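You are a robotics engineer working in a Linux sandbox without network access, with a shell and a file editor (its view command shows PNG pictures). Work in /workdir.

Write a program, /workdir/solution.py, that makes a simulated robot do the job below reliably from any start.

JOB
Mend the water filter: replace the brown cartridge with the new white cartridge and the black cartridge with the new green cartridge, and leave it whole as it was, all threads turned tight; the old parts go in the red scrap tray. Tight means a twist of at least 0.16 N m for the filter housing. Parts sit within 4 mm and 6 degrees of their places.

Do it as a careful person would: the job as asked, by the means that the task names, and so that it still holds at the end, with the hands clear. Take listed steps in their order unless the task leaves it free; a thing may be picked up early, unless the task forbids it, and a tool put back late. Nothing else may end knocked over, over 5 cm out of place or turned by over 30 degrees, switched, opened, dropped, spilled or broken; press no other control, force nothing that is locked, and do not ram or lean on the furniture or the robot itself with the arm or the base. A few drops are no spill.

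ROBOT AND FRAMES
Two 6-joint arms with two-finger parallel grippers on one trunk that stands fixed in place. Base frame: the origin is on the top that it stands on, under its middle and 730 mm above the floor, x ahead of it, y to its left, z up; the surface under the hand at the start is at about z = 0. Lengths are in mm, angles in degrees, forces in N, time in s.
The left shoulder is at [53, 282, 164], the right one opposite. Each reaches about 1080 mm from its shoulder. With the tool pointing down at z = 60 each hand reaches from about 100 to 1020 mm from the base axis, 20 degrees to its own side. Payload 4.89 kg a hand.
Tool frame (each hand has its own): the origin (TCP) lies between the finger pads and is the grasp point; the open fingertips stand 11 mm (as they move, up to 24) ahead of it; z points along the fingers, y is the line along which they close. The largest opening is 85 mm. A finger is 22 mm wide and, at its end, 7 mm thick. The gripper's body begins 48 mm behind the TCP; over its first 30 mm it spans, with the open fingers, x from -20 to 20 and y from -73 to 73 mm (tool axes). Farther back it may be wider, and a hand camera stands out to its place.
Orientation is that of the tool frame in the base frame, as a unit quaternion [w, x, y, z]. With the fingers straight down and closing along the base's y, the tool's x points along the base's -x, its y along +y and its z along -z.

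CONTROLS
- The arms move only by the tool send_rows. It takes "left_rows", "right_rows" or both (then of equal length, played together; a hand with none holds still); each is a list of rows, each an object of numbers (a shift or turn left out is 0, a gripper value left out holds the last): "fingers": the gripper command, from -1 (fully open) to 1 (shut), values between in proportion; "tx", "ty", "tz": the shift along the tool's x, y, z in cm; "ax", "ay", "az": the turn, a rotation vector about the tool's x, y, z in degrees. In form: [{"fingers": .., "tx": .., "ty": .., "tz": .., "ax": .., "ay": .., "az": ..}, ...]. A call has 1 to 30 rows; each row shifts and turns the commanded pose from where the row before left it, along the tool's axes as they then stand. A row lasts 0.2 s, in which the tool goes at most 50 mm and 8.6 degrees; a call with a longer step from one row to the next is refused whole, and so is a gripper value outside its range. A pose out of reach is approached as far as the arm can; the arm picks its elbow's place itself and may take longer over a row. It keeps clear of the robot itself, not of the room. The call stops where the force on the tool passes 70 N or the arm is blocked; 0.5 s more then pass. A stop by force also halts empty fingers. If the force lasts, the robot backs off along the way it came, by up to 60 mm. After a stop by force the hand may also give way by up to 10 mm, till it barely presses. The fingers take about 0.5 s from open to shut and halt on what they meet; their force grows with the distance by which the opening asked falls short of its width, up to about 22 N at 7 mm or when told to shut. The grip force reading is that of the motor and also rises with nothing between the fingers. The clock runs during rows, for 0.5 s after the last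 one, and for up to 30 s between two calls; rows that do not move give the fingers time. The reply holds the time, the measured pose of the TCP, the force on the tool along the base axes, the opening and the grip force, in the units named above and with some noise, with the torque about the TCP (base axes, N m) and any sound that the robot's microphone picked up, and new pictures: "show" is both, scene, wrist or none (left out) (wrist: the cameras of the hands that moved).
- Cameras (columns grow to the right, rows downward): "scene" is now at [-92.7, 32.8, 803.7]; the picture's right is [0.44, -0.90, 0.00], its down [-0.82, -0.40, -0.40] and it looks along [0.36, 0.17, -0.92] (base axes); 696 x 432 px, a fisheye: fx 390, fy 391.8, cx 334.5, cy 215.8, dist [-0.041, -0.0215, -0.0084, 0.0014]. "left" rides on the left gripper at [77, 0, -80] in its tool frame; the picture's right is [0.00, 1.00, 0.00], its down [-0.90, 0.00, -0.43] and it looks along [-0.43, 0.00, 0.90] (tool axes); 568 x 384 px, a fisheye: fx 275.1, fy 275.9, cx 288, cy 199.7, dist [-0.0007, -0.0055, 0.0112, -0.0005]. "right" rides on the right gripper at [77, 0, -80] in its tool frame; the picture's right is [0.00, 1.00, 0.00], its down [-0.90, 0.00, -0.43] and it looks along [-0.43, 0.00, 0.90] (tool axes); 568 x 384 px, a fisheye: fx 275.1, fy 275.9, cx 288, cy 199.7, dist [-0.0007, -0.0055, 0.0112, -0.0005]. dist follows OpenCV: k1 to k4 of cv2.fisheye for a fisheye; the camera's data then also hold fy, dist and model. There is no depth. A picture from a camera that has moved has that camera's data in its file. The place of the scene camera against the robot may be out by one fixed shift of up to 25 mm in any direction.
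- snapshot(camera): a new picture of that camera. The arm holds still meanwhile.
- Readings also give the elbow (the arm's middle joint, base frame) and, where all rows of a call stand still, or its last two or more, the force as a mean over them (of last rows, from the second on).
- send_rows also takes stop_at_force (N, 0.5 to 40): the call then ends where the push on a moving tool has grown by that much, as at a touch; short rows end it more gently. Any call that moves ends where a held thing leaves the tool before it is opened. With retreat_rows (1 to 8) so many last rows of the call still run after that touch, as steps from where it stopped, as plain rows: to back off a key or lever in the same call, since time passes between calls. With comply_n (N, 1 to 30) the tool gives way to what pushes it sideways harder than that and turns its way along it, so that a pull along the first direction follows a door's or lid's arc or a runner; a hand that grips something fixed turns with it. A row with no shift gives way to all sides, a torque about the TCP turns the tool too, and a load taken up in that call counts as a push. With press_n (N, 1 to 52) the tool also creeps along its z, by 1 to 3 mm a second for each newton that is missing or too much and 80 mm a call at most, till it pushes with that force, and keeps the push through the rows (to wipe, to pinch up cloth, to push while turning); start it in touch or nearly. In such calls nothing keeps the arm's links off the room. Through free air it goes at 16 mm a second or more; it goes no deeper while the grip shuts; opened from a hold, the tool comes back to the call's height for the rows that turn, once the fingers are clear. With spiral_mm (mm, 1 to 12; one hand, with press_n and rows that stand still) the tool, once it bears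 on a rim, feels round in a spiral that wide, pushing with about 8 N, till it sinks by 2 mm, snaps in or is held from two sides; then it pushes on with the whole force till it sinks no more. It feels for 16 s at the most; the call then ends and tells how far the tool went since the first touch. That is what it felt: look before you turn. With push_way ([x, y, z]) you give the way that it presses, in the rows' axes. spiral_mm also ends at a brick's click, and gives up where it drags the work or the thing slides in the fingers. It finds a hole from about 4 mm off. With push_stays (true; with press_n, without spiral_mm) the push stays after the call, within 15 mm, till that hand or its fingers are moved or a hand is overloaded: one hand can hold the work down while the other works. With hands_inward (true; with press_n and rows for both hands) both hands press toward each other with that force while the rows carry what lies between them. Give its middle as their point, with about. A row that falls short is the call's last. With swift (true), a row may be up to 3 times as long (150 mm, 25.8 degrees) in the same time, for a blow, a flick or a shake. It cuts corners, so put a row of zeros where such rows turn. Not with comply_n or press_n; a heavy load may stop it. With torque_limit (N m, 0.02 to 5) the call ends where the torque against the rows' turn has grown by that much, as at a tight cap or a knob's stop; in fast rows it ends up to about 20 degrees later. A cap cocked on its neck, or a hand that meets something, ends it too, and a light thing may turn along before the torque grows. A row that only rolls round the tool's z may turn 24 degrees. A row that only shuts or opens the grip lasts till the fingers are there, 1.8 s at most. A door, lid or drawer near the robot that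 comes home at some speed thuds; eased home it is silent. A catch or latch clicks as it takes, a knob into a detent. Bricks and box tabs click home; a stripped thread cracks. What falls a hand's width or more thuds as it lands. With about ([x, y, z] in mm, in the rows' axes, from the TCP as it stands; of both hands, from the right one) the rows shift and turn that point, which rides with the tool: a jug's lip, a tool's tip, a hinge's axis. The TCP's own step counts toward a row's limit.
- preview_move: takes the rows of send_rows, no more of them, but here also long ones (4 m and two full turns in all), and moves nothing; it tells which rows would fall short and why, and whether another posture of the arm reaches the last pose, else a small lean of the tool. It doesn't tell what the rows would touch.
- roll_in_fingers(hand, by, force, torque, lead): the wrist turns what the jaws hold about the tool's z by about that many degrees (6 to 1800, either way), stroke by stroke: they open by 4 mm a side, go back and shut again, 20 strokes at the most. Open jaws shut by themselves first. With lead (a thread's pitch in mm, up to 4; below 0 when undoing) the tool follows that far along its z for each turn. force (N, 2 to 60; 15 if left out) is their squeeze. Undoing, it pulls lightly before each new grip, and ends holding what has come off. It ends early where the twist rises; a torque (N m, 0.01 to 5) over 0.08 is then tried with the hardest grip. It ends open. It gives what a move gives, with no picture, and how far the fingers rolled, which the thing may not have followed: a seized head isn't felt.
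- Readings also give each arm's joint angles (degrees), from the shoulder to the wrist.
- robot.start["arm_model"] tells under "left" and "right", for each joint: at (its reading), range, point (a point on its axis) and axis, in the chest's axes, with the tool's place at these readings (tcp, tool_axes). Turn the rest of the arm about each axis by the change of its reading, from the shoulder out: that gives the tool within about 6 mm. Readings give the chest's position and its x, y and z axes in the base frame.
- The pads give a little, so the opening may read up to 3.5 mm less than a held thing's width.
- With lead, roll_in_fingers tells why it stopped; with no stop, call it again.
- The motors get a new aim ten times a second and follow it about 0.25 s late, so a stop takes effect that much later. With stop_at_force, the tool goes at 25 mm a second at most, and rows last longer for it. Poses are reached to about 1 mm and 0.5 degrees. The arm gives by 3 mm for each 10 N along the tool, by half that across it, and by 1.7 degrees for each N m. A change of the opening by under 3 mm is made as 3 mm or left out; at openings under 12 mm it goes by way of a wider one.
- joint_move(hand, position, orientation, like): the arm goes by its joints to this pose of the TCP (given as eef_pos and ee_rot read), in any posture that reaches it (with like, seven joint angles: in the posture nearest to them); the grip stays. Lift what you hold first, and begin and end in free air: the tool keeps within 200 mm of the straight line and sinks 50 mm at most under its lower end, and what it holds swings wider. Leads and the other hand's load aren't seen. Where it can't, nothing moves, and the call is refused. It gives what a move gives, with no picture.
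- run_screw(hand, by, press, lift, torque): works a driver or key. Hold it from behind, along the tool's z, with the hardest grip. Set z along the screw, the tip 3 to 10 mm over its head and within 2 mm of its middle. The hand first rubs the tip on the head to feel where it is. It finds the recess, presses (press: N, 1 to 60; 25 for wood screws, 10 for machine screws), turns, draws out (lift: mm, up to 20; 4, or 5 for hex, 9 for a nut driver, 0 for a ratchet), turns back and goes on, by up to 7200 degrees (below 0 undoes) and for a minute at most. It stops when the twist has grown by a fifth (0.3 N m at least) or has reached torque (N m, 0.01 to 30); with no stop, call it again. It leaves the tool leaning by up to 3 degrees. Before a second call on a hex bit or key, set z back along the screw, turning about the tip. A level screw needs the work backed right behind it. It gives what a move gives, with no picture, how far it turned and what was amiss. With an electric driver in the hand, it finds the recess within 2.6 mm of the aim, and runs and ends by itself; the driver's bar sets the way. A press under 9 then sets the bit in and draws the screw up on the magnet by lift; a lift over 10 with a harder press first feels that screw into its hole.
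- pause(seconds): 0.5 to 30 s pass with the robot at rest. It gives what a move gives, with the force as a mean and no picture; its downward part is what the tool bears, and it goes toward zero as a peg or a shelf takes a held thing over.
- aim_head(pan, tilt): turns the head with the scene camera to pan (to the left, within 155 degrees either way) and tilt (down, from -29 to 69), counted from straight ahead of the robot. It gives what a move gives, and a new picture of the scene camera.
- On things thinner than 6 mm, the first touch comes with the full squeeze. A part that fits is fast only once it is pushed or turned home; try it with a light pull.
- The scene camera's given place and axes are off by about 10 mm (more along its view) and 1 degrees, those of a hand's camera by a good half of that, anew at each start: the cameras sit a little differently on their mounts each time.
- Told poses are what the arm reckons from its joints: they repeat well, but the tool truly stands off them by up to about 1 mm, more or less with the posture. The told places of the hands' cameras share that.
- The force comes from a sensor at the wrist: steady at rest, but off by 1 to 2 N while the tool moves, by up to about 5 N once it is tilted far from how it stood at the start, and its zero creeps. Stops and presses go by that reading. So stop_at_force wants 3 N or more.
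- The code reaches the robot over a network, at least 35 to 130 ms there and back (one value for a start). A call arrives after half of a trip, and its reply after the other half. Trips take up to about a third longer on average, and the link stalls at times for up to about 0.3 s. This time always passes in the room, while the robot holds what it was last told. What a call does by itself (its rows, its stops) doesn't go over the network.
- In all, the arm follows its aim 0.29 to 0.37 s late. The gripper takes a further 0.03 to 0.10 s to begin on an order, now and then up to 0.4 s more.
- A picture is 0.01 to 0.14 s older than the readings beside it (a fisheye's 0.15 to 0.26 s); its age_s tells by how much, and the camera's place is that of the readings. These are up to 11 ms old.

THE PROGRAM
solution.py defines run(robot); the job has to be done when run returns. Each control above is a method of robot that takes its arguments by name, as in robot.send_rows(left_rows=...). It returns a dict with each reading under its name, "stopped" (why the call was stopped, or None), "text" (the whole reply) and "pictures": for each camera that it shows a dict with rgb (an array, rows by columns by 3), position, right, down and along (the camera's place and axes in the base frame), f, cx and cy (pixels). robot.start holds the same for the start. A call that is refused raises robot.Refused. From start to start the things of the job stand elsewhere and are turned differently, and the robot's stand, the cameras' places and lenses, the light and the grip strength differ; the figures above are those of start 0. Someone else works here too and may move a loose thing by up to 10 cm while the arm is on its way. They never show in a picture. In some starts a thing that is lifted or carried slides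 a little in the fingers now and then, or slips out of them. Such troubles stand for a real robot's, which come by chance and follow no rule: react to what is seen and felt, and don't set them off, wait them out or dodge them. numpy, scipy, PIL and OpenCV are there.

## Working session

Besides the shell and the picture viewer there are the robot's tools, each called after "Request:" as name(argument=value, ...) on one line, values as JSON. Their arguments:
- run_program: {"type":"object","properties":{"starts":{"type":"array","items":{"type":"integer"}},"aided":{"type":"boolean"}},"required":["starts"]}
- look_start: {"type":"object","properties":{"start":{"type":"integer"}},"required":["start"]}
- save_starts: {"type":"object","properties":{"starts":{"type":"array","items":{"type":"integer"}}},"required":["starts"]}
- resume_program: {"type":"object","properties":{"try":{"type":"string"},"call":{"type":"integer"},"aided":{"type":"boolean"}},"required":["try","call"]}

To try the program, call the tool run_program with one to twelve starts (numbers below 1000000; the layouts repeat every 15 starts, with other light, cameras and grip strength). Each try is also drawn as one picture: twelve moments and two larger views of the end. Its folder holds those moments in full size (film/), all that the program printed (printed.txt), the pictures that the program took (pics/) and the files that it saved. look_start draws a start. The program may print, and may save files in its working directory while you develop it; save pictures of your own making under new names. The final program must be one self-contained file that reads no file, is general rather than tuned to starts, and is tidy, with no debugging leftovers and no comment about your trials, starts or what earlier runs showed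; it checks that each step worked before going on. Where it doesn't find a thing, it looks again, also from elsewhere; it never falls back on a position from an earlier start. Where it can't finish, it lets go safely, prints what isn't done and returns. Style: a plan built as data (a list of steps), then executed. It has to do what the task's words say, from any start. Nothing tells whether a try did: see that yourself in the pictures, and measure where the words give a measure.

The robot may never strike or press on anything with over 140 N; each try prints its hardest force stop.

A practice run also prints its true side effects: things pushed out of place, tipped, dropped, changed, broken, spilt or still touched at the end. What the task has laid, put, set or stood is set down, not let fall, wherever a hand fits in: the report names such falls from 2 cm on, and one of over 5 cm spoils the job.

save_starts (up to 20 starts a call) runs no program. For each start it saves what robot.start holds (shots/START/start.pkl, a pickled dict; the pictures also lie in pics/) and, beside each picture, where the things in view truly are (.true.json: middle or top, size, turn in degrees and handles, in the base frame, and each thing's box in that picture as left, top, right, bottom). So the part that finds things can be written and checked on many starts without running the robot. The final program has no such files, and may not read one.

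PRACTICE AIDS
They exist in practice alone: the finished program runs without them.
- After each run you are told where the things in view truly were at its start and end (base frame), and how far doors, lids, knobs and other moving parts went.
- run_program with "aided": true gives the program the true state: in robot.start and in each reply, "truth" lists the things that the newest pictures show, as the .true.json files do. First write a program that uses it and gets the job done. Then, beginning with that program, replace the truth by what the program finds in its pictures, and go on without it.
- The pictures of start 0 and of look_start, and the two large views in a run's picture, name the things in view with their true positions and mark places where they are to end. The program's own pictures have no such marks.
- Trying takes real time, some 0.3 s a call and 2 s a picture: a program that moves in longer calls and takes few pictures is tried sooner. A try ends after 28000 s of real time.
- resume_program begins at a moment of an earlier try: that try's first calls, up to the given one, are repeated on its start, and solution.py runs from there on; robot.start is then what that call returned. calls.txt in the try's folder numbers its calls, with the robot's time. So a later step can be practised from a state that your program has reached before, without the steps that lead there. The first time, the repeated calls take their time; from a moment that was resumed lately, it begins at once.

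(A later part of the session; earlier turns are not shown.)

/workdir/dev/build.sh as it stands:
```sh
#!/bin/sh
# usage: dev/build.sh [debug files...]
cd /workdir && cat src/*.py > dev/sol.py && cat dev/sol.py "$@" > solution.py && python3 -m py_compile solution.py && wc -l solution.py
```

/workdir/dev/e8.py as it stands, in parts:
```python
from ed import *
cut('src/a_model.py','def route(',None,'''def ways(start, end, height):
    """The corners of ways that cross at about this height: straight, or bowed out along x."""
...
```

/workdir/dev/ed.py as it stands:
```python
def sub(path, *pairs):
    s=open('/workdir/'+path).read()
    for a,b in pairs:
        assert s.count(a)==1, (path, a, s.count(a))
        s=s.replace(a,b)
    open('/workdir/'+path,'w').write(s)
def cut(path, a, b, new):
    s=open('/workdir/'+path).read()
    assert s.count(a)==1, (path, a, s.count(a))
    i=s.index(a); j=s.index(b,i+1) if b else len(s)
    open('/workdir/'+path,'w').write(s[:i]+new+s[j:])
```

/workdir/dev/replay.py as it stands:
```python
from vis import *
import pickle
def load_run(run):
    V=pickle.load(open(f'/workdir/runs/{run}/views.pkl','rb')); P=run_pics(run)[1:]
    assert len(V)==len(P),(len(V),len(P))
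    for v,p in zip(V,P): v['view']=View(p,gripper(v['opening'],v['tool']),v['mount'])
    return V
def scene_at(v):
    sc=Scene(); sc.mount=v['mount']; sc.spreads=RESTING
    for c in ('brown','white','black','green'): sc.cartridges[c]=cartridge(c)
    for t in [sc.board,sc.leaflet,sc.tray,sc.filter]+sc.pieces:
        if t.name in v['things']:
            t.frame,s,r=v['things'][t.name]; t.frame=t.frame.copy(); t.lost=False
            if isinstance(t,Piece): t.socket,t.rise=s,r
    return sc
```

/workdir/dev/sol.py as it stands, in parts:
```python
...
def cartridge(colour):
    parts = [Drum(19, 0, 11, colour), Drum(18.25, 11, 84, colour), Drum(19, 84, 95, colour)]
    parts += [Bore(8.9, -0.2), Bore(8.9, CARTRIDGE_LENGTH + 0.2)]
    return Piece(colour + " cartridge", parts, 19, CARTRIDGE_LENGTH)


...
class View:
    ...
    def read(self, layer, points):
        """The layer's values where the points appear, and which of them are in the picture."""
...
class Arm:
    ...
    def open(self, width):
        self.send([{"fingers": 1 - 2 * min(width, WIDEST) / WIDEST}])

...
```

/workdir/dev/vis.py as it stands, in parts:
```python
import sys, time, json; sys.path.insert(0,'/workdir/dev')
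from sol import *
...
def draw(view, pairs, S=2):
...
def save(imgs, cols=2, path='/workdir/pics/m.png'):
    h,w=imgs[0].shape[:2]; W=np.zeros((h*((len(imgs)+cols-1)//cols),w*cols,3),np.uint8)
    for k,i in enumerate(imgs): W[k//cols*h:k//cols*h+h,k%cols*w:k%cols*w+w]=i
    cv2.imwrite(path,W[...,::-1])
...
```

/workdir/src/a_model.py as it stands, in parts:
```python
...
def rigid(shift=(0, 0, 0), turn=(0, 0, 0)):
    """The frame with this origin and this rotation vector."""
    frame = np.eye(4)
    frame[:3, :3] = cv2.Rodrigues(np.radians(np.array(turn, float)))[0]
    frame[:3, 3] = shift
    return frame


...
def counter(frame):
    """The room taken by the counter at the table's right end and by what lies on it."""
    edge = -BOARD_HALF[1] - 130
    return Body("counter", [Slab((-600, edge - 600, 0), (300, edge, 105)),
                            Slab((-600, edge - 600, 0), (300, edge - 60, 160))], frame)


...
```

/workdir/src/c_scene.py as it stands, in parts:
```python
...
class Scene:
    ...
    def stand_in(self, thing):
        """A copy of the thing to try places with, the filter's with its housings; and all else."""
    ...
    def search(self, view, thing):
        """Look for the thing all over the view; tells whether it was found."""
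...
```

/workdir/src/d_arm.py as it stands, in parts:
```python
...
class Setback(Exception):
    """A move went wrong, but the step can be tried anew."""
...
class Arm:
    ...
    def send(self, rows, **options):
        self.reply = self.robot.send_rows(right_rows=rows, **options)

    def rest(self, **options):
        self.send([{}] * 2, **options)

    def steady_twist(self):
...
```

```bash
cd /workdir && python3 - <<'E'
import sys; sys.path.insert(0,'/workdir/dev')
from ed import *
sub('src/d_arm.py',('''        self.reply = self.robot.send_rows(right_rows=rows, **options)
''','''        try:
            self.reply = self.robot.send_rows(right_rows=rows, **options)
        except self.robot.Refused as refusal:
            raise Setback(f"a move was refused ({refusal})") from refusal
'''))
sub('src/a_model.py',('''    """The room taken by the counter at the table's right end and by what lies on it."""''',
'''    """The room to keep out of beyond the right end of a board at this frame: a laden counter."""'''))
E
dev/build.sh dev/debug.py && cp -r src src_bak_033 && cd dev && python3 - <<'E'
from replay import *
V=load_run('032_start41')
for k,c in ((46,'brown'),(60,'black')):
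    sc=scene_at(V[k]); p=sc.cartridges[c]; m=p.middle; t=time.time(); print(c,sc.search(V[k]['view'],p),p.middle-m,time.time()-t)
sc=scene_at(V[8])
for t in (sc.tray,sc.leaflet,sc.filter,sc.cartridges['white'],sc.cartridges['green']):
    m=t.middle; t.frame=rigid((60,-75,0))@t.frame; print(t.name,[sc.search(V[k]['view'],t) for k in (0,1)],t.middle-m)
E
```

```text
1857 solution.py
brown False [0. 0. 0.] 2.398770809173584
black False [0. 0. 0.] 2.3548808097839355
scrap tray [True, True] [-0.    0.04  0.  ]
leaflet [True, True] [-1.03  3.14  0.  ]
filter [True, True] [-1.57  0.42  0.  ]
white cartridge [False, True] [0. 0. 0.]
green cartridge [False, True] [0. 0. 0.]
```

Request:
run_program(starts=[122,123,124,125,126,127,128,129,130,131,132,133], aided=false)

```text
start 122: the program ran to its end; ended at 898 s after 494 calls; force stops 0; side effects: none; picture: runs/034_start122/film.png
truly, at the start (base frame, mm): white cartridge middle [609.0, -250.0, 60.0], turned -162.0 degrees; green cartridge middle [460.0, -279.0, 60.0], turned -134.0 degrees; pink cartridge middle [475.0, 125.0, 96.0], turned 90.0 degrees; filter housing middle [475.0, -55.0, 111.0], turned 90.0 degrees; filter housing middle [475.0, 35.0, 111.0], turned 90.0 degrees; filter housing middle [475.0, 125.0, 111.0], turned 90.0 degrees; brown cartridge middle [475.0, -55.0, 96.0], turned 90.0 degrees; black cartridge middle [475.0, 35.0, 96.0], turned 90.0 degrees; purifier scrap top [475.0, 370.0, 16.0], turned 90.0 degrees; water filter base middle [475.0, 56.0, 75.0], turned 90.0 degrees; red scrap tray middle [475.0, 370.0, 30.0], turned 90.0 degrees; grey board middle [475.0, 55.0, 10.0], turned 90.0 degrees
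truly, at the end (base frame, mm): white cartridge middle [474.0, -55.0, 96.0], turned 154.0 degrees; green cartridge middle [474.0, 34.0, 96.0], turned -164.0 degrees; pink cartridge middle [475.0, 124.0, 96.0], turned 90.0 degrees; filter housing middle [474.0, -56.0, 111.0], turned -147.0 degrees; filter housing middle [475.0, 34.0, 111.0], turned -150.0 degrees; filter housing middle [475.0, 124.0, 111.0], turned 90.0 degrees; brown cartridge middle [541.0, 325.0, 64.0], turned 76.0 degrees; black cartridge middle [436.0, 354.0, 64.0], turned -149.0 degrees; purifier scrap top [475.0, 370.0, 16.0], turned 90.0 degrees; water filter base middle [475.0, 55.0, 75.0], turned 90.0 degrees; filter leaflet middle [175.0, -24.0, 133.0], turned 93.0 degrees; grey board middle [475.0, 55.0, 10.0], turned 90.0 degrees
Trying again: there was no room to take the white cartridge
Trying again: an old cartridge was not in the tray
The filter is mended.

start 123: the program ran to its end; ended at 713 s after 407 calls; force stops 0; side effects: none; picture: runs/034_start123/film.png
truly, at the start (base frame, mm): white cartridge middle [616.0, -319.0, 60.0], turned 36.0 degrees; green cartridge middle [380.0, -140.0, 60.0], turned 139.0 degrees; pink cartridge middle [475.0, 25.0, 96.0], turned 90.0 degrees; filter housing middle [475.0, -155.0, 111.0], turned 90.0 degrees; filter housing middle [475.0, -65.0, 111.0], turned 90.0 degrees; filter housing middle [475.0, 25.0, 111.0], turned 90.0 degrees; brown cartridge middle [475.0, -155.0, 96.0], turned 90.0 degrees; black cartridge middle [475.0, -65.0, 96.0], turned 90.0 degrees; purifier scrap top [475.0, 270.0, 16.0], turned 90.0 degrees; red scrap tray middle [475.0, 270.0, 30.0], turned 90.0 degrees; water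 filter base middle [475.0, -44.0, 75.0], turned 90.0 degrees; grey board middle [475.0, -45.0, 10.0], turned 90.0 degrees
truly, at the end (base frame, mm): white cartridge middle [472.0, -157.0, 96.0], turned 95.0 degrees; green cartridge middle [474.0, -66.0, 96.0], turned 168.0 degrees; pink cartridge middle [474.0, 24.0, 96.0], turned 90.0 degrees; filter housing middle [472.0, -156.0, 111.0], turned -162.0 degrees; filter housing middle [473.0, -66.0, 111.0], turned -159.0 degrees; filter housing middle [474.0, 24.0, 111.0], turned 90.0 degrees; brown cartridge middle [459.0, 256.0, 64.0], turned 89.0 degrees; black cartridge middle [539.0, 229.0, 64.0], turned 113.0 degrees; purifier scrap top [475.0, 270.0, 16.0], turned 90.0 degrees; water filter base middle [473.0, -44.0, 75.0], turned 90.0 degrees; filter leaflet middle [183.0, -41.0, 133.0], turned 90.0 degrees; grey board middle [475.0, -45.0, 10.0], turned 90.0 degrees; red scrap tray middle [475.0, 270.0, 30.0], turned 90.0 degrees
The filter is mended.

start 124: the program ran to its end; ended at 727 s after 449 calls; force stops 0; side effects: none; picture: runs/034_start124/film.png
truly, at the start (base frame, mm): white cartridge middle [424.0, -292.0, 60.0], turned -117.0 degrees; green cartridge middle [607.0, -252.0, 60.0], turned -167.0 degrees; pink cartridge middle [475.0, 25.0, 96.0], turned 90.0 degrees; filter housing middle [475.0, -155.0, 111.0], turned 90.0 degrees; filter housing middle [475.0, -65.0, 111.0], turned 90.0 degrees; filter housing middle [475.0, 25.0, 111.0], turned 90.0 degrees; brown cartridge middle [475.0, -155.0, 96.0], turned 90.0 degrees; black cartridge middle [475.0, -65.0, 96.0], turned 90.0 degrees; purifier scrap top [475.0, 270.0, 16.0], turned 90.0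 degrees; water filter base middle [475.0, -44.0, 75.0], turned 90.0 degrees; red scrap tray middle [475.0, 270.0, 30.0], turned 90.0 degrees; grey board middle [475.0, -45.0, 10.0], turned 90.0 degrees; filter leaflet middle [181.0, -2.0, 133.0], turned 85.0 degrees
truly, at the end (base frame, mm): white cartridge middle [474.0, -156.0, 96.0], turned -118.0 degrees; green cartridge middle [473.0, -66.0, 96.0], turned 163.0 degrees; pink cartridge middle [475.0, 24.0, 96.0], turned 90.0 degrees; filter housing middle [474.0, -156.0, 111.0], turned -159.0 degrees; filter housing middle [474.0, -66.0, 111.0], turned 121.0 degrees; filter housing middle [475.0, 24.0, 111.0], turned 90.0 degrees; brown cartridge middle [436.0, 257.0, 64.0], turned 84.0 degrees; black cartridge middle [517.0, 229.0, 64.0], turned -150.0 degrees; purifier scrap top [475.0, 270.0, 16.0], turned 90.0 degrees; water filter base middle [474.0, -44.0, 75.0], turned 90.0 degrees; filter leaflet middle [181.0, -2.0, 133.0], turned 85.0 degrees; grey board middle [475.0, -45.0, 10.0], turned 90.0 degrees; red scrap tray middle [475.0, 270.0, 30.0], turned 90.0 degrees
Trying again: the brown cartridge slipped out of the fingers
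Trying again: the brown cartridge slipped out of the fingers
Trying again: the housing 2 slipped out of the fingers
The filter is mended.

start 125: the program ran to its end; ended at 664 s after 394 calls; force stops 0; side effects: none; picture: runs/034_start125/film.png
truly, at the start (base frame, mm): white cartridge middle [593.0, -82.0, 60.0], turned 15.0 degrees; green cartridge middle [485.0, -206.0, 60.0], turned -151.0 degrees; pink cartridge middle [475.0, 125.0, 96.0], turned 90.0 degrees; filter housing middle [475.0, -55.0, 111.0], turned 90.0 degrees; filter housing middle [475.0, 35.0, 111.0], turned 90.0 degrees; filter housing middle [475.0, 125.0, 111.0], turned 90.0 degrees; brown cartridge middle [475.0, -55.0, 96.0], turned 90.0 degrees; black cartridge middle [475.0, 35.0, 96.0], turned 90.0 degrees; purifier scrap top [475.0, 370.0, 16.0], turned 90.0 degrees; red scrap tray middle [475.0, 370.0, 30.0], turned 90.0 degrees; water filter base middle [475.0, 56.0, 75.0], turned 90.0 degrees; grey board middle [475.0, 55.0, 10.0], turned 90.0 degrees; filter leaflet middle [178.0, 17.0, 133.0], turned 86.0 degrees
truly, at the end (base frame, mm): white cartridge middle [473.0, -56.0, 96.0], turned 15.0 degrees; green cartridge middle [474.0, 34.0, 96.0], turned -167.0 degrees; pink cartridge middle [474.0, 124.0, 96.0], turned 90.0 degrees; filter housing middle [473.0, -56.0, 111.0], turned -163.0 degrees; filter housing middle [474.0, 34.0, 111.0], turned -162.0 degrees; filter housing middle [474.0, 124.0, 111.0], turned 90.0 degrees; brown cartridge middle [433.0, 355.0, 64.0], turned 21.0 degrees; black cartridge middle [408.0, 413.0, 64.0], turned -69.0 degrees; purifier scrap top [475.0, 370.0, 16.0], turned 90.0 degrees; water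 filter base middle [474.0, 56.0, 75.0], turned 90.0 degrees; filter leaflet middle [178.0, 17.0, 133.0], turned 86.0 degrees; grey board middle [475.0, 55.0, 10.0], turned 90.0 degrees
The filter is mended.

start 126: the program ran to its end; ended at 727 s after 416 calls; force stops 0; side effects: none; picture: runs/034_start126/film.png
truly, at the start (base frame, mm): white cartridge middle [516.0, -449.0, 60.0], turned -37.0 degrees; green cartridge middle [612.0, -255.0, 60.0], turned -143.0 degrees; pink cartridge middle [475.0, 25.0, 96.0], turned 90.0 degrees; filter housing middle [475.0, -155.0, 111.0], turned 90.0 degrees; filter housing middle [475.0, -65.0, 111.0], turned 90.0 degrees; filter housing middle [475.0, 25.0, 111.0], turned 90.0 degrees; brown cartridge middle [475.0, -155.0, 96.0], turned 90.0 degrees; black cartridge middle [475.0, -65.0, 96.0], turned 90.0 degrees; purifier scrap top [475.0, 270.0, 16.0], turned 90.0 degrees; water filter base middle [475.0, -44.0, 75.0], turned 90.0 degrees; filter leaflet middle [175.0, -78.0, 133.0], turned 87.0 degrees; grey board middle [475.0, -45.0, 10.0], turned 90.0 degrees; red scrap tray middle [475.0, 270.0, 30.0], turned 90.0 degrees
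truly, at the end (base frame, mm): white cartridge middle [474.0, -156.0, 96.0], turned -127.0 degrees; green cartridge middle [475.0, -65.0, 96.0], turned -172.0 degrees; pink cartridge middle [474.0, 25.0, 96.0], turned 90.0 degrees; filter housing middle [473.0, -155.0, 111.0], turned -164.0 degrees; filter housing middle [474.0, -65.0, 111.0], turned -158.0 degrees; filter housing middle [474.0, 25.0, 111.0], turned 90.0 degrees; brown cartridge middle [433.0, 256.0, 64.0], turned 86.0 degrees; black cartridge middle [514.0, 230.0, 64.0], turned 144.0 degrees; purifier scrap top [475.0, 270.0, 16.0], turned 90.0 degrees; water filter base middle [474.0, -44.0, 75.0], turned 90.0 degrees; grey board middle [475.0, -45.0, 10.0], turned 90.0 degrees; filter leaflet middle [167.0, -74.0, 133.0], turned 86.0 degrees; red scrap tray middle [475.0, 270.0, 30.0], turned 90.0 degrees
The filter is mended.

start 127: the program ran to its end; ended at 638 s after 378 calls; force stops 0; side effects: none; picture: runs/034_start127/film.png
truly, at the start (base frame, mm): white cartridge middle [532.0, -321.0, 60.0], turned -67.0 degrees; green cartridge middle [432.0, -267.0, 60.0], turned -22.0 degrees; pink cartridge middle [475.0, 25.0, 96.0], turned 90.0 degrees; filter housing middle [475.0, -155.0, 111.0], turned 90.0 degrees; filter housing middle [475.0, -65.0, 111.0], turned 90.0 degrees; filter housing middle [475.0, 25.0, 111.0], turned 90.0 degrees; brown cartridge middle [475.0, -155.0, 96.0], turned 90.0 degrees; black cartridge middle [475.0, -65.0, 96.0], turned 90.0 degrees; purifier scrap top [475.0, 270.0, 16.0], turned 90.0 degrees; red scrap tray middle [475.0, 270.0, 30.0], turned 90.0 degrees; water filter base middle [475.0, -44.0, 75.0],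 turned 90.0 degrees; grey board middle [475.0, -45.0, 10.0], turned 90.0 degrees; filter leaflet middle [198.0, -106.0, 133.0], turned 89.0 degrees
truly, at the end (base frame, mm): white cartridge middle [473.0, -156.0, 96.0], turned 53.0 degrees; green cartridge middle [474.0, -65.0, 96.0], turned -36.0 degrees; pink cartridge middle [474.0, 24.0, 96.0], turned 90.0 degrees; filter housing middle [473.0, -156.0, 111.0], turned -147.0 degrees; filter housing middle [473.0, -66.0, 111.0], turned -164.0 degrees; filter housing middle [474.0, 24.0, 111.0], turned 90.0 degrees; brown cartridge middle [463.0, 256.0, 64.0], turned 90.0 degrees; black cartridge middle [543.0, 228.0, 64.0], turned 104.0 degrees; purifier scrap top [475.0, 270.0, 16.0], turned 90.0 degrees; water filter base middle [474.0, -44.0, 75.0], turned 90.0 degrees; filter leaflet middle [198.0, -106.0, 133.0], turned 89.0 degrees; grey board middle [475.0, -45.0, 10.0], turned 90.0 degrees; red scrap tray middle [475.0, 270.0, 30.0], turned 90.0 degrees
The filter is mended.

start 128: the program ran to its end; ended at 645 s after 381 calls; force stops 0; side effects: none; picture: runs/034_start128/film.png
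truly, at the start (base frame, mm): white cartridge middle [579.0, -297.0, 60.0], turned -145.0 degrees; green cartridge middle [571.0, -33.0, 60.0], turned -9.0 degrees; pink cartridge middle [475.0, 25.0, 96.0], turned 90.0 degrees; filter housing middle [475.0, -155.0, 111.0], turned 90.0 degrees; filter housing middle [475.0, -65.0, 111.0], turned 90.0 degrees; filter housing middle [475.0, 25.0, 111.0], turned 90.0 degrees; brown cartridge middle [475.0, -155.0, 96.0], turned 90.0 degrees; black cartridge middle [475.0, -65.0, 96.0], turned 90.0 degrees; purifier scrap top [475.0, 270.0, 16.0], turned 90.0 degrees; water filter base middle [475.0, -44.0, 75.0], turned 90.0 degrees; red scrap tray middle [475.0, 270.0, 30.0], turned 90.0 degrees; grey board middle [475.0, -45.0, 10.0], turned 90.0 degrees; filter leaflet middle [187.0, -36.0, 133.0], turned 91.0 degrees
truly, at the end (base frame, mm): white cartridge middle [473.0, -156.0, 96.0], turned -41.0 degrees; green cartridge middle [475.0, -65.0, 96.0], turned -39.0 degrees; pink cartridge middle [474.0, 25.0, 96.0], turned 90.0 degrees; filter housing middle [473.0, -156.0, 111.0], turned -162.0 degrees; filter housing middle [474.0, -66.0, 111.0], turned -165.0 degrees; filter housing middle [474.0, 24.0, 111.0], turned 90.0 degrees; brown cartridge middle [462.0, 257.0, 64.0], turned 89.0 degrees; black cartridge middle [543.0, 230.0, 64.0], turned 119.0 degrees; purifier scrap top [475.0, 270.0, 16.0], turned 90.0 degrees; water filter base middle [474.0, -44.0, 75.0], turned 90.0 degrees; filter leaflet middle [187.0, -36.0, 133.0], turned 91.0 degrees; grey board middle [475.0, -45.0, 10.0], turned 90.0 degrees; red scrap tray middle [475.0, 270.0, 30.0], turned 90.0 degrees
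The filter is mended.

start 129: the program ran to its end; ended at 668 s after 379 calls; force stops 0; side effects: none; picture: runs/034_start129/film.png
truly, at the start (base frame, mm): white cartridge middle [534.0, -398.0, 60.0], turned -76.0 degrees; green cartridge middle [573.0, -114.0, 60.0], turned 133.0 degrees; pink cartridge middle [475.0, 75.0, 96.0], turned 90.0 degrees; filter housing middle [475.0, -105.0, 111.0], turned 90.0 degrees; filter housing middle [475.0, -15.0, 111.0], turned 90.0 degrees; filter housing middle [475.0, 75.0, 111.0], turned 90.0 degrees; brown cartridge middle [475.0, -105.0, 96.0], turned 90.0 degrees; black cartridge middle [475.0, -15.0, 96.0], turned 90.0 degrees; purifier scrap top [475.0, 320.0, 16.0], turned 90.0 degrees; filter leaflet middle [174.0, 107.0, 133.0], turned 92.0 degrees; water filter base middle [475.0, 6.0, 75.0], turned 90.0 degrees; grey board middle [475.0, 5.0, 10.0], turned 90.0 degrees; red scrap tray middle [475.0, 320.0, 30.0], turned 90.0 degrees
truly, at the end (base frame, mm): white cartridge middle [475.0, -107.0, 96.0], turned -76.0 degrees; green cartridge middle [475.0, -18.0, 96.0], turned 86.0 degrees; pink cartridge middle [476.0, 73.0, 96.0], turned 90.0 degrees; filter housing middle [474.0, -107.0, 111.0], turned -163.0 degrees; filter housing middle [475.0, -17.0, 111.0], turned -164.0 degrees; filter housing middle [475.0, 73.0, 111.0], turned 90.0 degrees; brown cartridge middle [461.0, 305.0, 64.0], turned 89.0 degrees; black cartridge middle [552.0, 275.0, 64.0], turned -164.0 degrees; purifier scrap top [475.0, 319.0, 16.0], turned 90.0 degrees; water filter base middle [475.0, 4.0, 75.0], turned 90.0 degrees; filter leaflet middle [175.0, 107.0, 133.0], turned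 92.0 degrees; grey board middle [475.0, 4.0, 10.0], turned 90.0 degrees; red scrap tray middle [475.0, 319.0, 30.0], turned 90.0 degrees
The filter is mended.

start 130: the program ran to its end; ended at 652 s after 397 calls; force stops 0; side effects: none; picture: runs/034_start130/film.png
truly, at the start (base frame, mm): white cartridge middle [435.0, -245.0, 60.0], turned 93.0 degrees; green cartridge middle [438.0, -183.0, 60.0], turned -15.0 degrees; pink cartridge middle [475.0, 125.0, 96.0], turned 90.0 degrees; filter housing middle [475.0, -55.0, 111.0], turned 90.0 degrees; filter housing middle [475.0, 35.0, 111.0], turned 90.0 degrees; filter housing middle [475.0, 125.0, 111.0], turned 90.0 degrees; brown cartridge middle [475.0, -55.0, 96.0], turned 90.0 degrees; black cartridge middle [475.0, 35.0, 96.0], turned 90.0 degrees; purifier scrap top [475.0, 370.0, 16.0], turned 90.0 degrees; red scrap tray middle [475.0, 370.0, 30.0], turned 90.0 degrees; water filter base middle [475.0, 56.0, 75.0], turned 90.0 degrees; grey board middle [475.0, 55.0, 10.0], turned 90.0 degrees
truly, at the end (base frame, mm): white cartridge middle [474.0, -56.0, 96.0], turned 93.0 degrees; green cartridge middle [474.0, 34.0, 96.0], turned 29.0 degrees; pink cartridge middle [475.0, 124.0, 96.0], turned 90.0 degrees; filter housing middle [474.0, -56.0, 111.0], turned -154.0 degrees; filter housing middle [474.0, 34.0, 111.0], turned -167.0 degrees; filter housing middle [475.0, 124.0, 111.0], turned 90.0 degrees; brown cartridge middle [436.0, 357.0, 64.0], turned 45.0 degrees; black cartridge middle [515.0, 328.0, 64.0], turned 46.0 degrees; purifier scrap top [475.0, 370.0, 16.0], turned 90.0 degrees; water filter base middle [474.0, 56.0, 75.0], turned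 90.0 degrees; filter leaflet middle [174.0, -16.0, 133.0], turned 85.0 degrees; grey board middle [475.0, 55.0, 10.0], turned 90.0 degrees
The filter is mended.

start 131: the program ran to its end; ended at 716 s after 397 calls; force stops 0; side effects: none; picture: runs/034_start131/film.png
truly, at the start (base frame, mm): white cartridge middle [608.0, -323.0, 60.0], turned 166.0 degrees; green cartridge middle [462.0, -192.0, 60.0], turned 125.0 degrees; pink cartridge middle [475.0, 125.0, 96.0], turned 90.0 degrees; filter housing middle [475.0, -55.0, 111.0], turned 90.0 degrees; filter housing middle [475.0, 35.0, 111.0], turned 90.0 degrees; filter housing middle [475.0, 125.0, 111.0], turned 90.0 degrees; brown cartridge middle [475.0, -55.0, 96.0], turned 90.0 degrees; black cartridge middle [475.0, 35.0, 96.0], turned 90.0 degrees; purifier scrap top [475.0, 370.0, 16.0], turned 90.0 degrees; water filter base middle [475.0, 56.0, 75.0], turned 90.0 degrees; red scrap tray middle [475.0, 370.0, 30.0], turned 90.0 degrees; grey board middle [475.0, 55.0, 10.0], turned 90.0 degrees
truly, at the end (base frame, mm): white cartridge middle [473.0, -57.0, 96.0], turned -135.0 degrees; green cartridge middle [474.0, 34.0, 96.0], turned 50.0 degrees; pink cartridge middle [475.0, 124.0, 96.0], turned 90.0 degrees; filter housing middle [473.0, -56.0, 111.0], turned -162.0 degrees; filter housing middle [474.0, 34.0, 111.0], turned -161.0 degrees; filter housing middle [475.0, 124.0, 111.0], turned 90.0 degrees; brown cartridge middle [433.0, 356.0, 64.0], turned 16.0 degrees; black cartridge middle [515.0, 329.0, 64.0], turned 53.0 degrees; purifier scrap top [475.0, 370.0, 16.0], turned 90.0 degrees; water filter base middle [474.0, 55.0, 75.0], turned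 90.0 degrees; filter leaflet middle [185.0, -28.0, 133.0], turned 87.0 degrees; grey board middle [475.0, 55.0, 10.0], turned 90.0 degrees
The filter is mended.

start 132: the program ran to its end; ended at 611 s after 381 calls; force stops 0; side effects: none; picture: runs/034_start132/film.png
truly, at the start (base frame, mm): white cartridge middle [514.0, -208.0, 60.0], turned 58.0 degrees; green cartridge middle [379.0, 93.0, 60.0], turned -61.0 degrees; pink cartridge middle [475.0, 125.0, 96.0], turned 90.0 degrees; filter housing middle [475.0, -55.0, 111.0], turned 90.0 degrees; filter housing middle [475.0, 35.0, 111.0], turned 90.0 degrees; filter housing middle [475.0, 125.0, 111.0], turned 90.0 degrees; brown cartridge middle [475.0, -55.0, 96.0], turned 90.0 degrees; black cartridge middle [475.0, 35.0, 96.0], turned 90.0 degrees; purifier scrap top [475.0, 370.0, 16.0], turned 90.0 degrees; red scrap tray middle [475.0, 370.0, 30.0], turned 90.0 degrees; water filter base middle [475.0, 56.0, 75.0], turned 90.0 degrees; grey board middle [475.0, 55.0, 10.0], turned 90.0 degrees; filter leaflet middle [184.0, -51.0, 133.0], turned 94.0 degrees
truly, at the end (base frame, mm): white cartridge middle [473.0, -57.0, 96.0], turned 58.0 degrees; green cartridge middle [474.0, 33.0, 96.0], turned -92.0 degrees; pink cartridge middle [475.0, 124.0, 96.0], turned 90.0 degrees; filter housing middle [474.0, -56.0, 111.0], turned -149.0 degrees; filter housing middle [474.0, 34.0, 111.0], turned -147.0 degrees; filter housing middle [475.0, 124.0, 111.0], turned 90.0 degrees; brown cartridge middle [438.0, 356.0, 64.0], turned 16.0 degrees; black cartridge middle [519.0, 327.0, 64.0], turned -150.0 degrees; purifier scrap top [475.0, 370.0, 16.0], turned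 90.0 degrees; water filter base middle [474.0, 55.0, 75.0], turned 90.0 degrees; filter leaflet middle [184.0, -51.0, 133.0], turned 94.0 degrees; grey board middle [475.0, 55.0, 10.0], turned 90.0 degrees
The filter is mended.

start 133: the program ran to its end; ended at 641 s after 392 calls; force stops 0; side effects: none; picture: runs/034_start133/film.png
truly, at the start (base frame, mm): white cartridge middle [501.0, -241.0, 60.0], turned -36.0 degrees; green cartridge middle [591.0, -228.0, 60.0], turned 135.0 degrees; pink cartridge middle [475.0, 125.0, 96.0], turned 90.0 degrees; filter housing middle [475.0, -55.0, 111.0], turned 90.0 degrees; filter housing middle [475.0, 35.0, 111.0], turned 90.0 degrees; filter housing middle [475.0, 125.0, 111.0], turned 90.0 degrees; brown cartridge middle [475.0, -55.0, 96.0], turned 90.0 degrees; black cartridge middle [475.0, 35.0, 96.0], turned 90.0 degrees; purifier scrap top [475.0, 370.0, 16.0], turned 90.0 degrees; water filter base middle [475.0, 56.0, 75.0], turned 90.0 degrees; grey board middle [475.0, 55.0, 10.0], turned 90.0 degrees; red scrap tray middle [475.0, 370.0, 30.0], turned 90.0 degrees; filter leaflet middle [174.0, 5.0, 133.0], turned 88.0 degrees
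truly, at the end (base frame, mm): white cartridge middle [474.0, -56.0, 96.0], turned -7.0 degrees; green cartridge middle [474.0, 34.0, 96.0], turned 90.0 degrees; pink cartridge middle [475.0, 124.0, 96.0], turned 90.0 degrees; filter housing middle [474.0, -56.0, 111.0], turned -151.0 degrees; filter housing middle [474.0, 34.0, 111.0], turned -138.0 degrees; filter housing middle [475.0, 124.0, 111.0], turned 90.0 degrees; brown cartridge middle [434.0, 356.0, 64.0], turned 0.0 degrees; black cartridge middle [488.0, 329.0, 64.0], turned 30.0 degrees; purifier scrap top [475.0, 370.0, 16.0], turned 90.0 degrees; water filter base middle [474.0, 56.0, 75.0], turned 90.0 degrees; filter leaflet middle [174.0, 5.0, 133.0], turned 88.0 degrees; grey board middle [475.0, 55.0, 10.0], turned 90.0 degrees
The filter is mended.
```

```bash
cd /workdir; grep -n -E "=====|!!|BRING|search|track [a-z 0-9]* False|best_grasp|confirm (white|brown|black)|heard|SLIDE" runs/034_start122/log.txt | sed 's/  */ /g; s/{[^}]*}//; s/array//' | cut -c1-150 | sed -n '8,75p'
```

```text
33:search View white cartridge -> True cpu 3.5
34:search View green cartridge -> True cpu 0.3
37:===== unscrew the housing of the brown cartridge and stand it by t 32.6 cpu 7
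38:BRING housing 1 method
83: track white cartridge False n41 s0.20 [590.4 361.5 60.7] d [0. 0. 0.] lean 43.6 rise -21.8
84: search View white cartridge -> False cpu 2.5
101:===== put the brown cartridge in the scrap tray t 130.0 cpu 12
102:BRING brown cartridge method
104: best_grasp brown cartridge Goal -> ([475.6 -55.5 127. 135. -15. ], 38) cpu 0.7
111: track white cartridge False n52 s0.40 [590.4 361.5 60.7] d [0. 0. 0.] lean 43.6 rise -21.8
112: search View white cartridge -> False cpu 3.1
114: confirm brown cartridge True n107 s0.92 [474.4 -55.7 95.8] d [-1.1 -0.2 0.3] lean 0.0 rise 0.3
117: track white cartridge False n58 s0.38 [590.4 361.5 60.7] d [0. 0. 0.] lean 43.6 rise -21.8
118: search View white cartridge -> False cpu 2.4
120: confirm brown cartridge True n102 s0.84 [474.3 -55.1 95.9] d [-0.1 0.6 0.1] lean 0.0 rise 0.4
127: track white cartridge False n49 s0.31 [590.4 361.5 60.7] d [0. 0. 0.] lean 43.6 rise -21.8
128: search View white cartridge -> False cpu 2.7
145: track white cartridge False n47 s0.29 [590.4 361.5 60.7] d [0. 0. 0.] lean 43.6 rise -21.8
146: search View white cartridge -> False cpu 2.4
147: confirm brown cartridge True n138 s0.81 [433.8 356.1 63.5] d [-0.5 -0.4 0. ] lean 0.0 rise -32.0
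148:===== fit the white cartridge t 184.7 cpu 25
149:BRING white cartridge function
151: BRING white cartridge method
153: best_grasp white cartridge Goal -> (None, 38) cpu 0.0
154: best_grasp brown cartridge Goal -> ([433.8 356.1 95. 60. -15. ], 38) cpu 0.9
155: BRING brown cartridge function
157: best_grasp brown cartridge Goal -> ([433.8 356.1 95. 60. -15. ], 38) cpu 0.9
164: track white cartridge False n45 s0.28 [590.4 361.5 60.7] d [0. 0. 0.] lean 43.6 rise -21.8
165: search View white cartridge -> False cpu 2.4
166: confirm brown cartridge True n133 s0.81 [434. 356.1 63.5] d [0.3 0. 0. ] lean 0.0 rise -32.0
170: confirm brown cartridge True n141 s0.75 [434.3 356.9 63.5] d [0.3 0.7 0. ] lean 0.0 rise -32.0
192: confirm brown cartridge True n139 s0.90 [ 391.2 -197.3 59.5] d [-0.6 -0.8 0. ] lean 0.0 rise -36.0
199: search View white cartridge -> True cpu 0.4
200: SLIDE_LEAFLET 40
206: search View leaflet -> True cpu 0.5
219: search View leaflet -> True cpu 0.5
220: best_grasp white cartridge Goal -> ([ 606.7 -251.9 91. -15. 15. ], 38) cpu 1.0
228: confirm white cartridge True n113 s0.81 [ 610. -249.8 59.5] d [-0. -0. 0.] lean 0.0 rise -36.0
232: confirm white cartridge True n121 s0.76 [ 610. -249.4 59.5] d [0.1 0.3 0. ] lean 0.0 rise -36.0
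254: confirm white cartridge True n110 s0.77 [ 363.5 -321.7 59.5] d [-0.3 0.2 0. ] lean 0.0 rise -36.0
255: best_grasp white cartridge Goal -> ([ 363.5 -321.7 91. -15. 0. ], 38) cpu 0.0
262: confirm white cartridge True n123 s0.85 [ 363.3 -321. 59.5] d [-0.1 0.7 0. ] lean 0.0 rise -36.0
265: confirm white cartridge True n137 s0.70 [ 363.6 -321.5 59.5] d [ 0.2 -0.5 0. ] lean 0.0 rise -36.0
289: confirm white cartridge True n44 s0.84 [475.7 -54.5 96.2] d [0. 0.5 0.7] lean 0.0 rise 0.7
290:===== put the housing over the white cartridge t 351.5 cpu 36
291:BRING housing 1 function
293: best_grasp housing 1 Goal -> ([ 542.6 -210.6 144.5 -60. 0. ], 43.0) cpu 0.0
332:===== tighten the housing of the white cartridge t 394.9 cpu 38
402:===== unscrew the housing of the black cartridge and stand it by t 490.5 cpu 40
403:BRING housing 2 method
463:===== put the black cartridge in the scrap tray t 570.4 cpu 42
464:BRING black cartridge method
466: best_grasp black cartridge Goal -> ([475.1 33.9 127. 60. 15. ], 38) cpu 0.2
476: confirm black cartridge True n58 s0.73 [474.4 34.7 95.6] d [-0.6 0.9 0.1] lean 0.0 rise 0.1
480: confirm black cartridge True n59 s0.81 [474.4 35.1 95.7] d [-0. 0.4 0. ] lean 0.0 rise 0.2
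503: confirm black cartridge True n115 s0.78 [435.7 353.5 63.5] d [ 1.3 -1.4 0. ] lean 0.0 rise -32.0
504:===== fit the green cartridge t 615.8 cpu 45
505:BRING green cartridge function
507: best_grasp green cartridge Goal -> ([ 457.2 -280. 91. 150. 0. ], 38) cpu 0.0
544:===== put the housing over the green cartridge t 664.2 cpu 47
545:BRING housing 2 function
547: best_grasp housing 2 Goal -> ([ 541.7 -212.1 144.5 120. 0. ], 43.0) cpu 0.0
588:===== tighten the housing of the green cartridge t 718.3 cpu 49
658:===== put the leaflet back if it was slid aside t 809.6 cpu 51
660:SLIDE_LEAFLET -35.9
666: search View leaflet -> True cpu 0.5
678: search View leaflet -> True cpu 0.5
679:===== take the hand clear and look the work over t 834.6 cpu 53
```

```bash
cd /workdir/dev && python3 - <<'E'
from replay import *
V=load_run('034_start122')
sc=scene_at(V[6]); w=sc.cartridges['white']; b,o=sc.stand_in(w)
t=cartridge('white'); t.frame=rigid((609,-250,12))
save([draw(V[1]['view'],[(b,o),(t,o)],S=2)],cols=1)
import re
L=open('/workdir/runs/034_start129/log.txt').read().split('\n')
for l in L:
    m=re.search(r'F \[(.*?)\]',l)
    if m and norm(np.array(m[1].split(),float))>6: print(re.sub(r' +',' ',l)[:130])
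E
```

```text
 > t632.5 6 {'torque_limit': 0.1} [ 474.1 -15.3 182.9 -261.8 -0.6] F [3.7 9.8 0.6] T 0.060 w 42.8 
```

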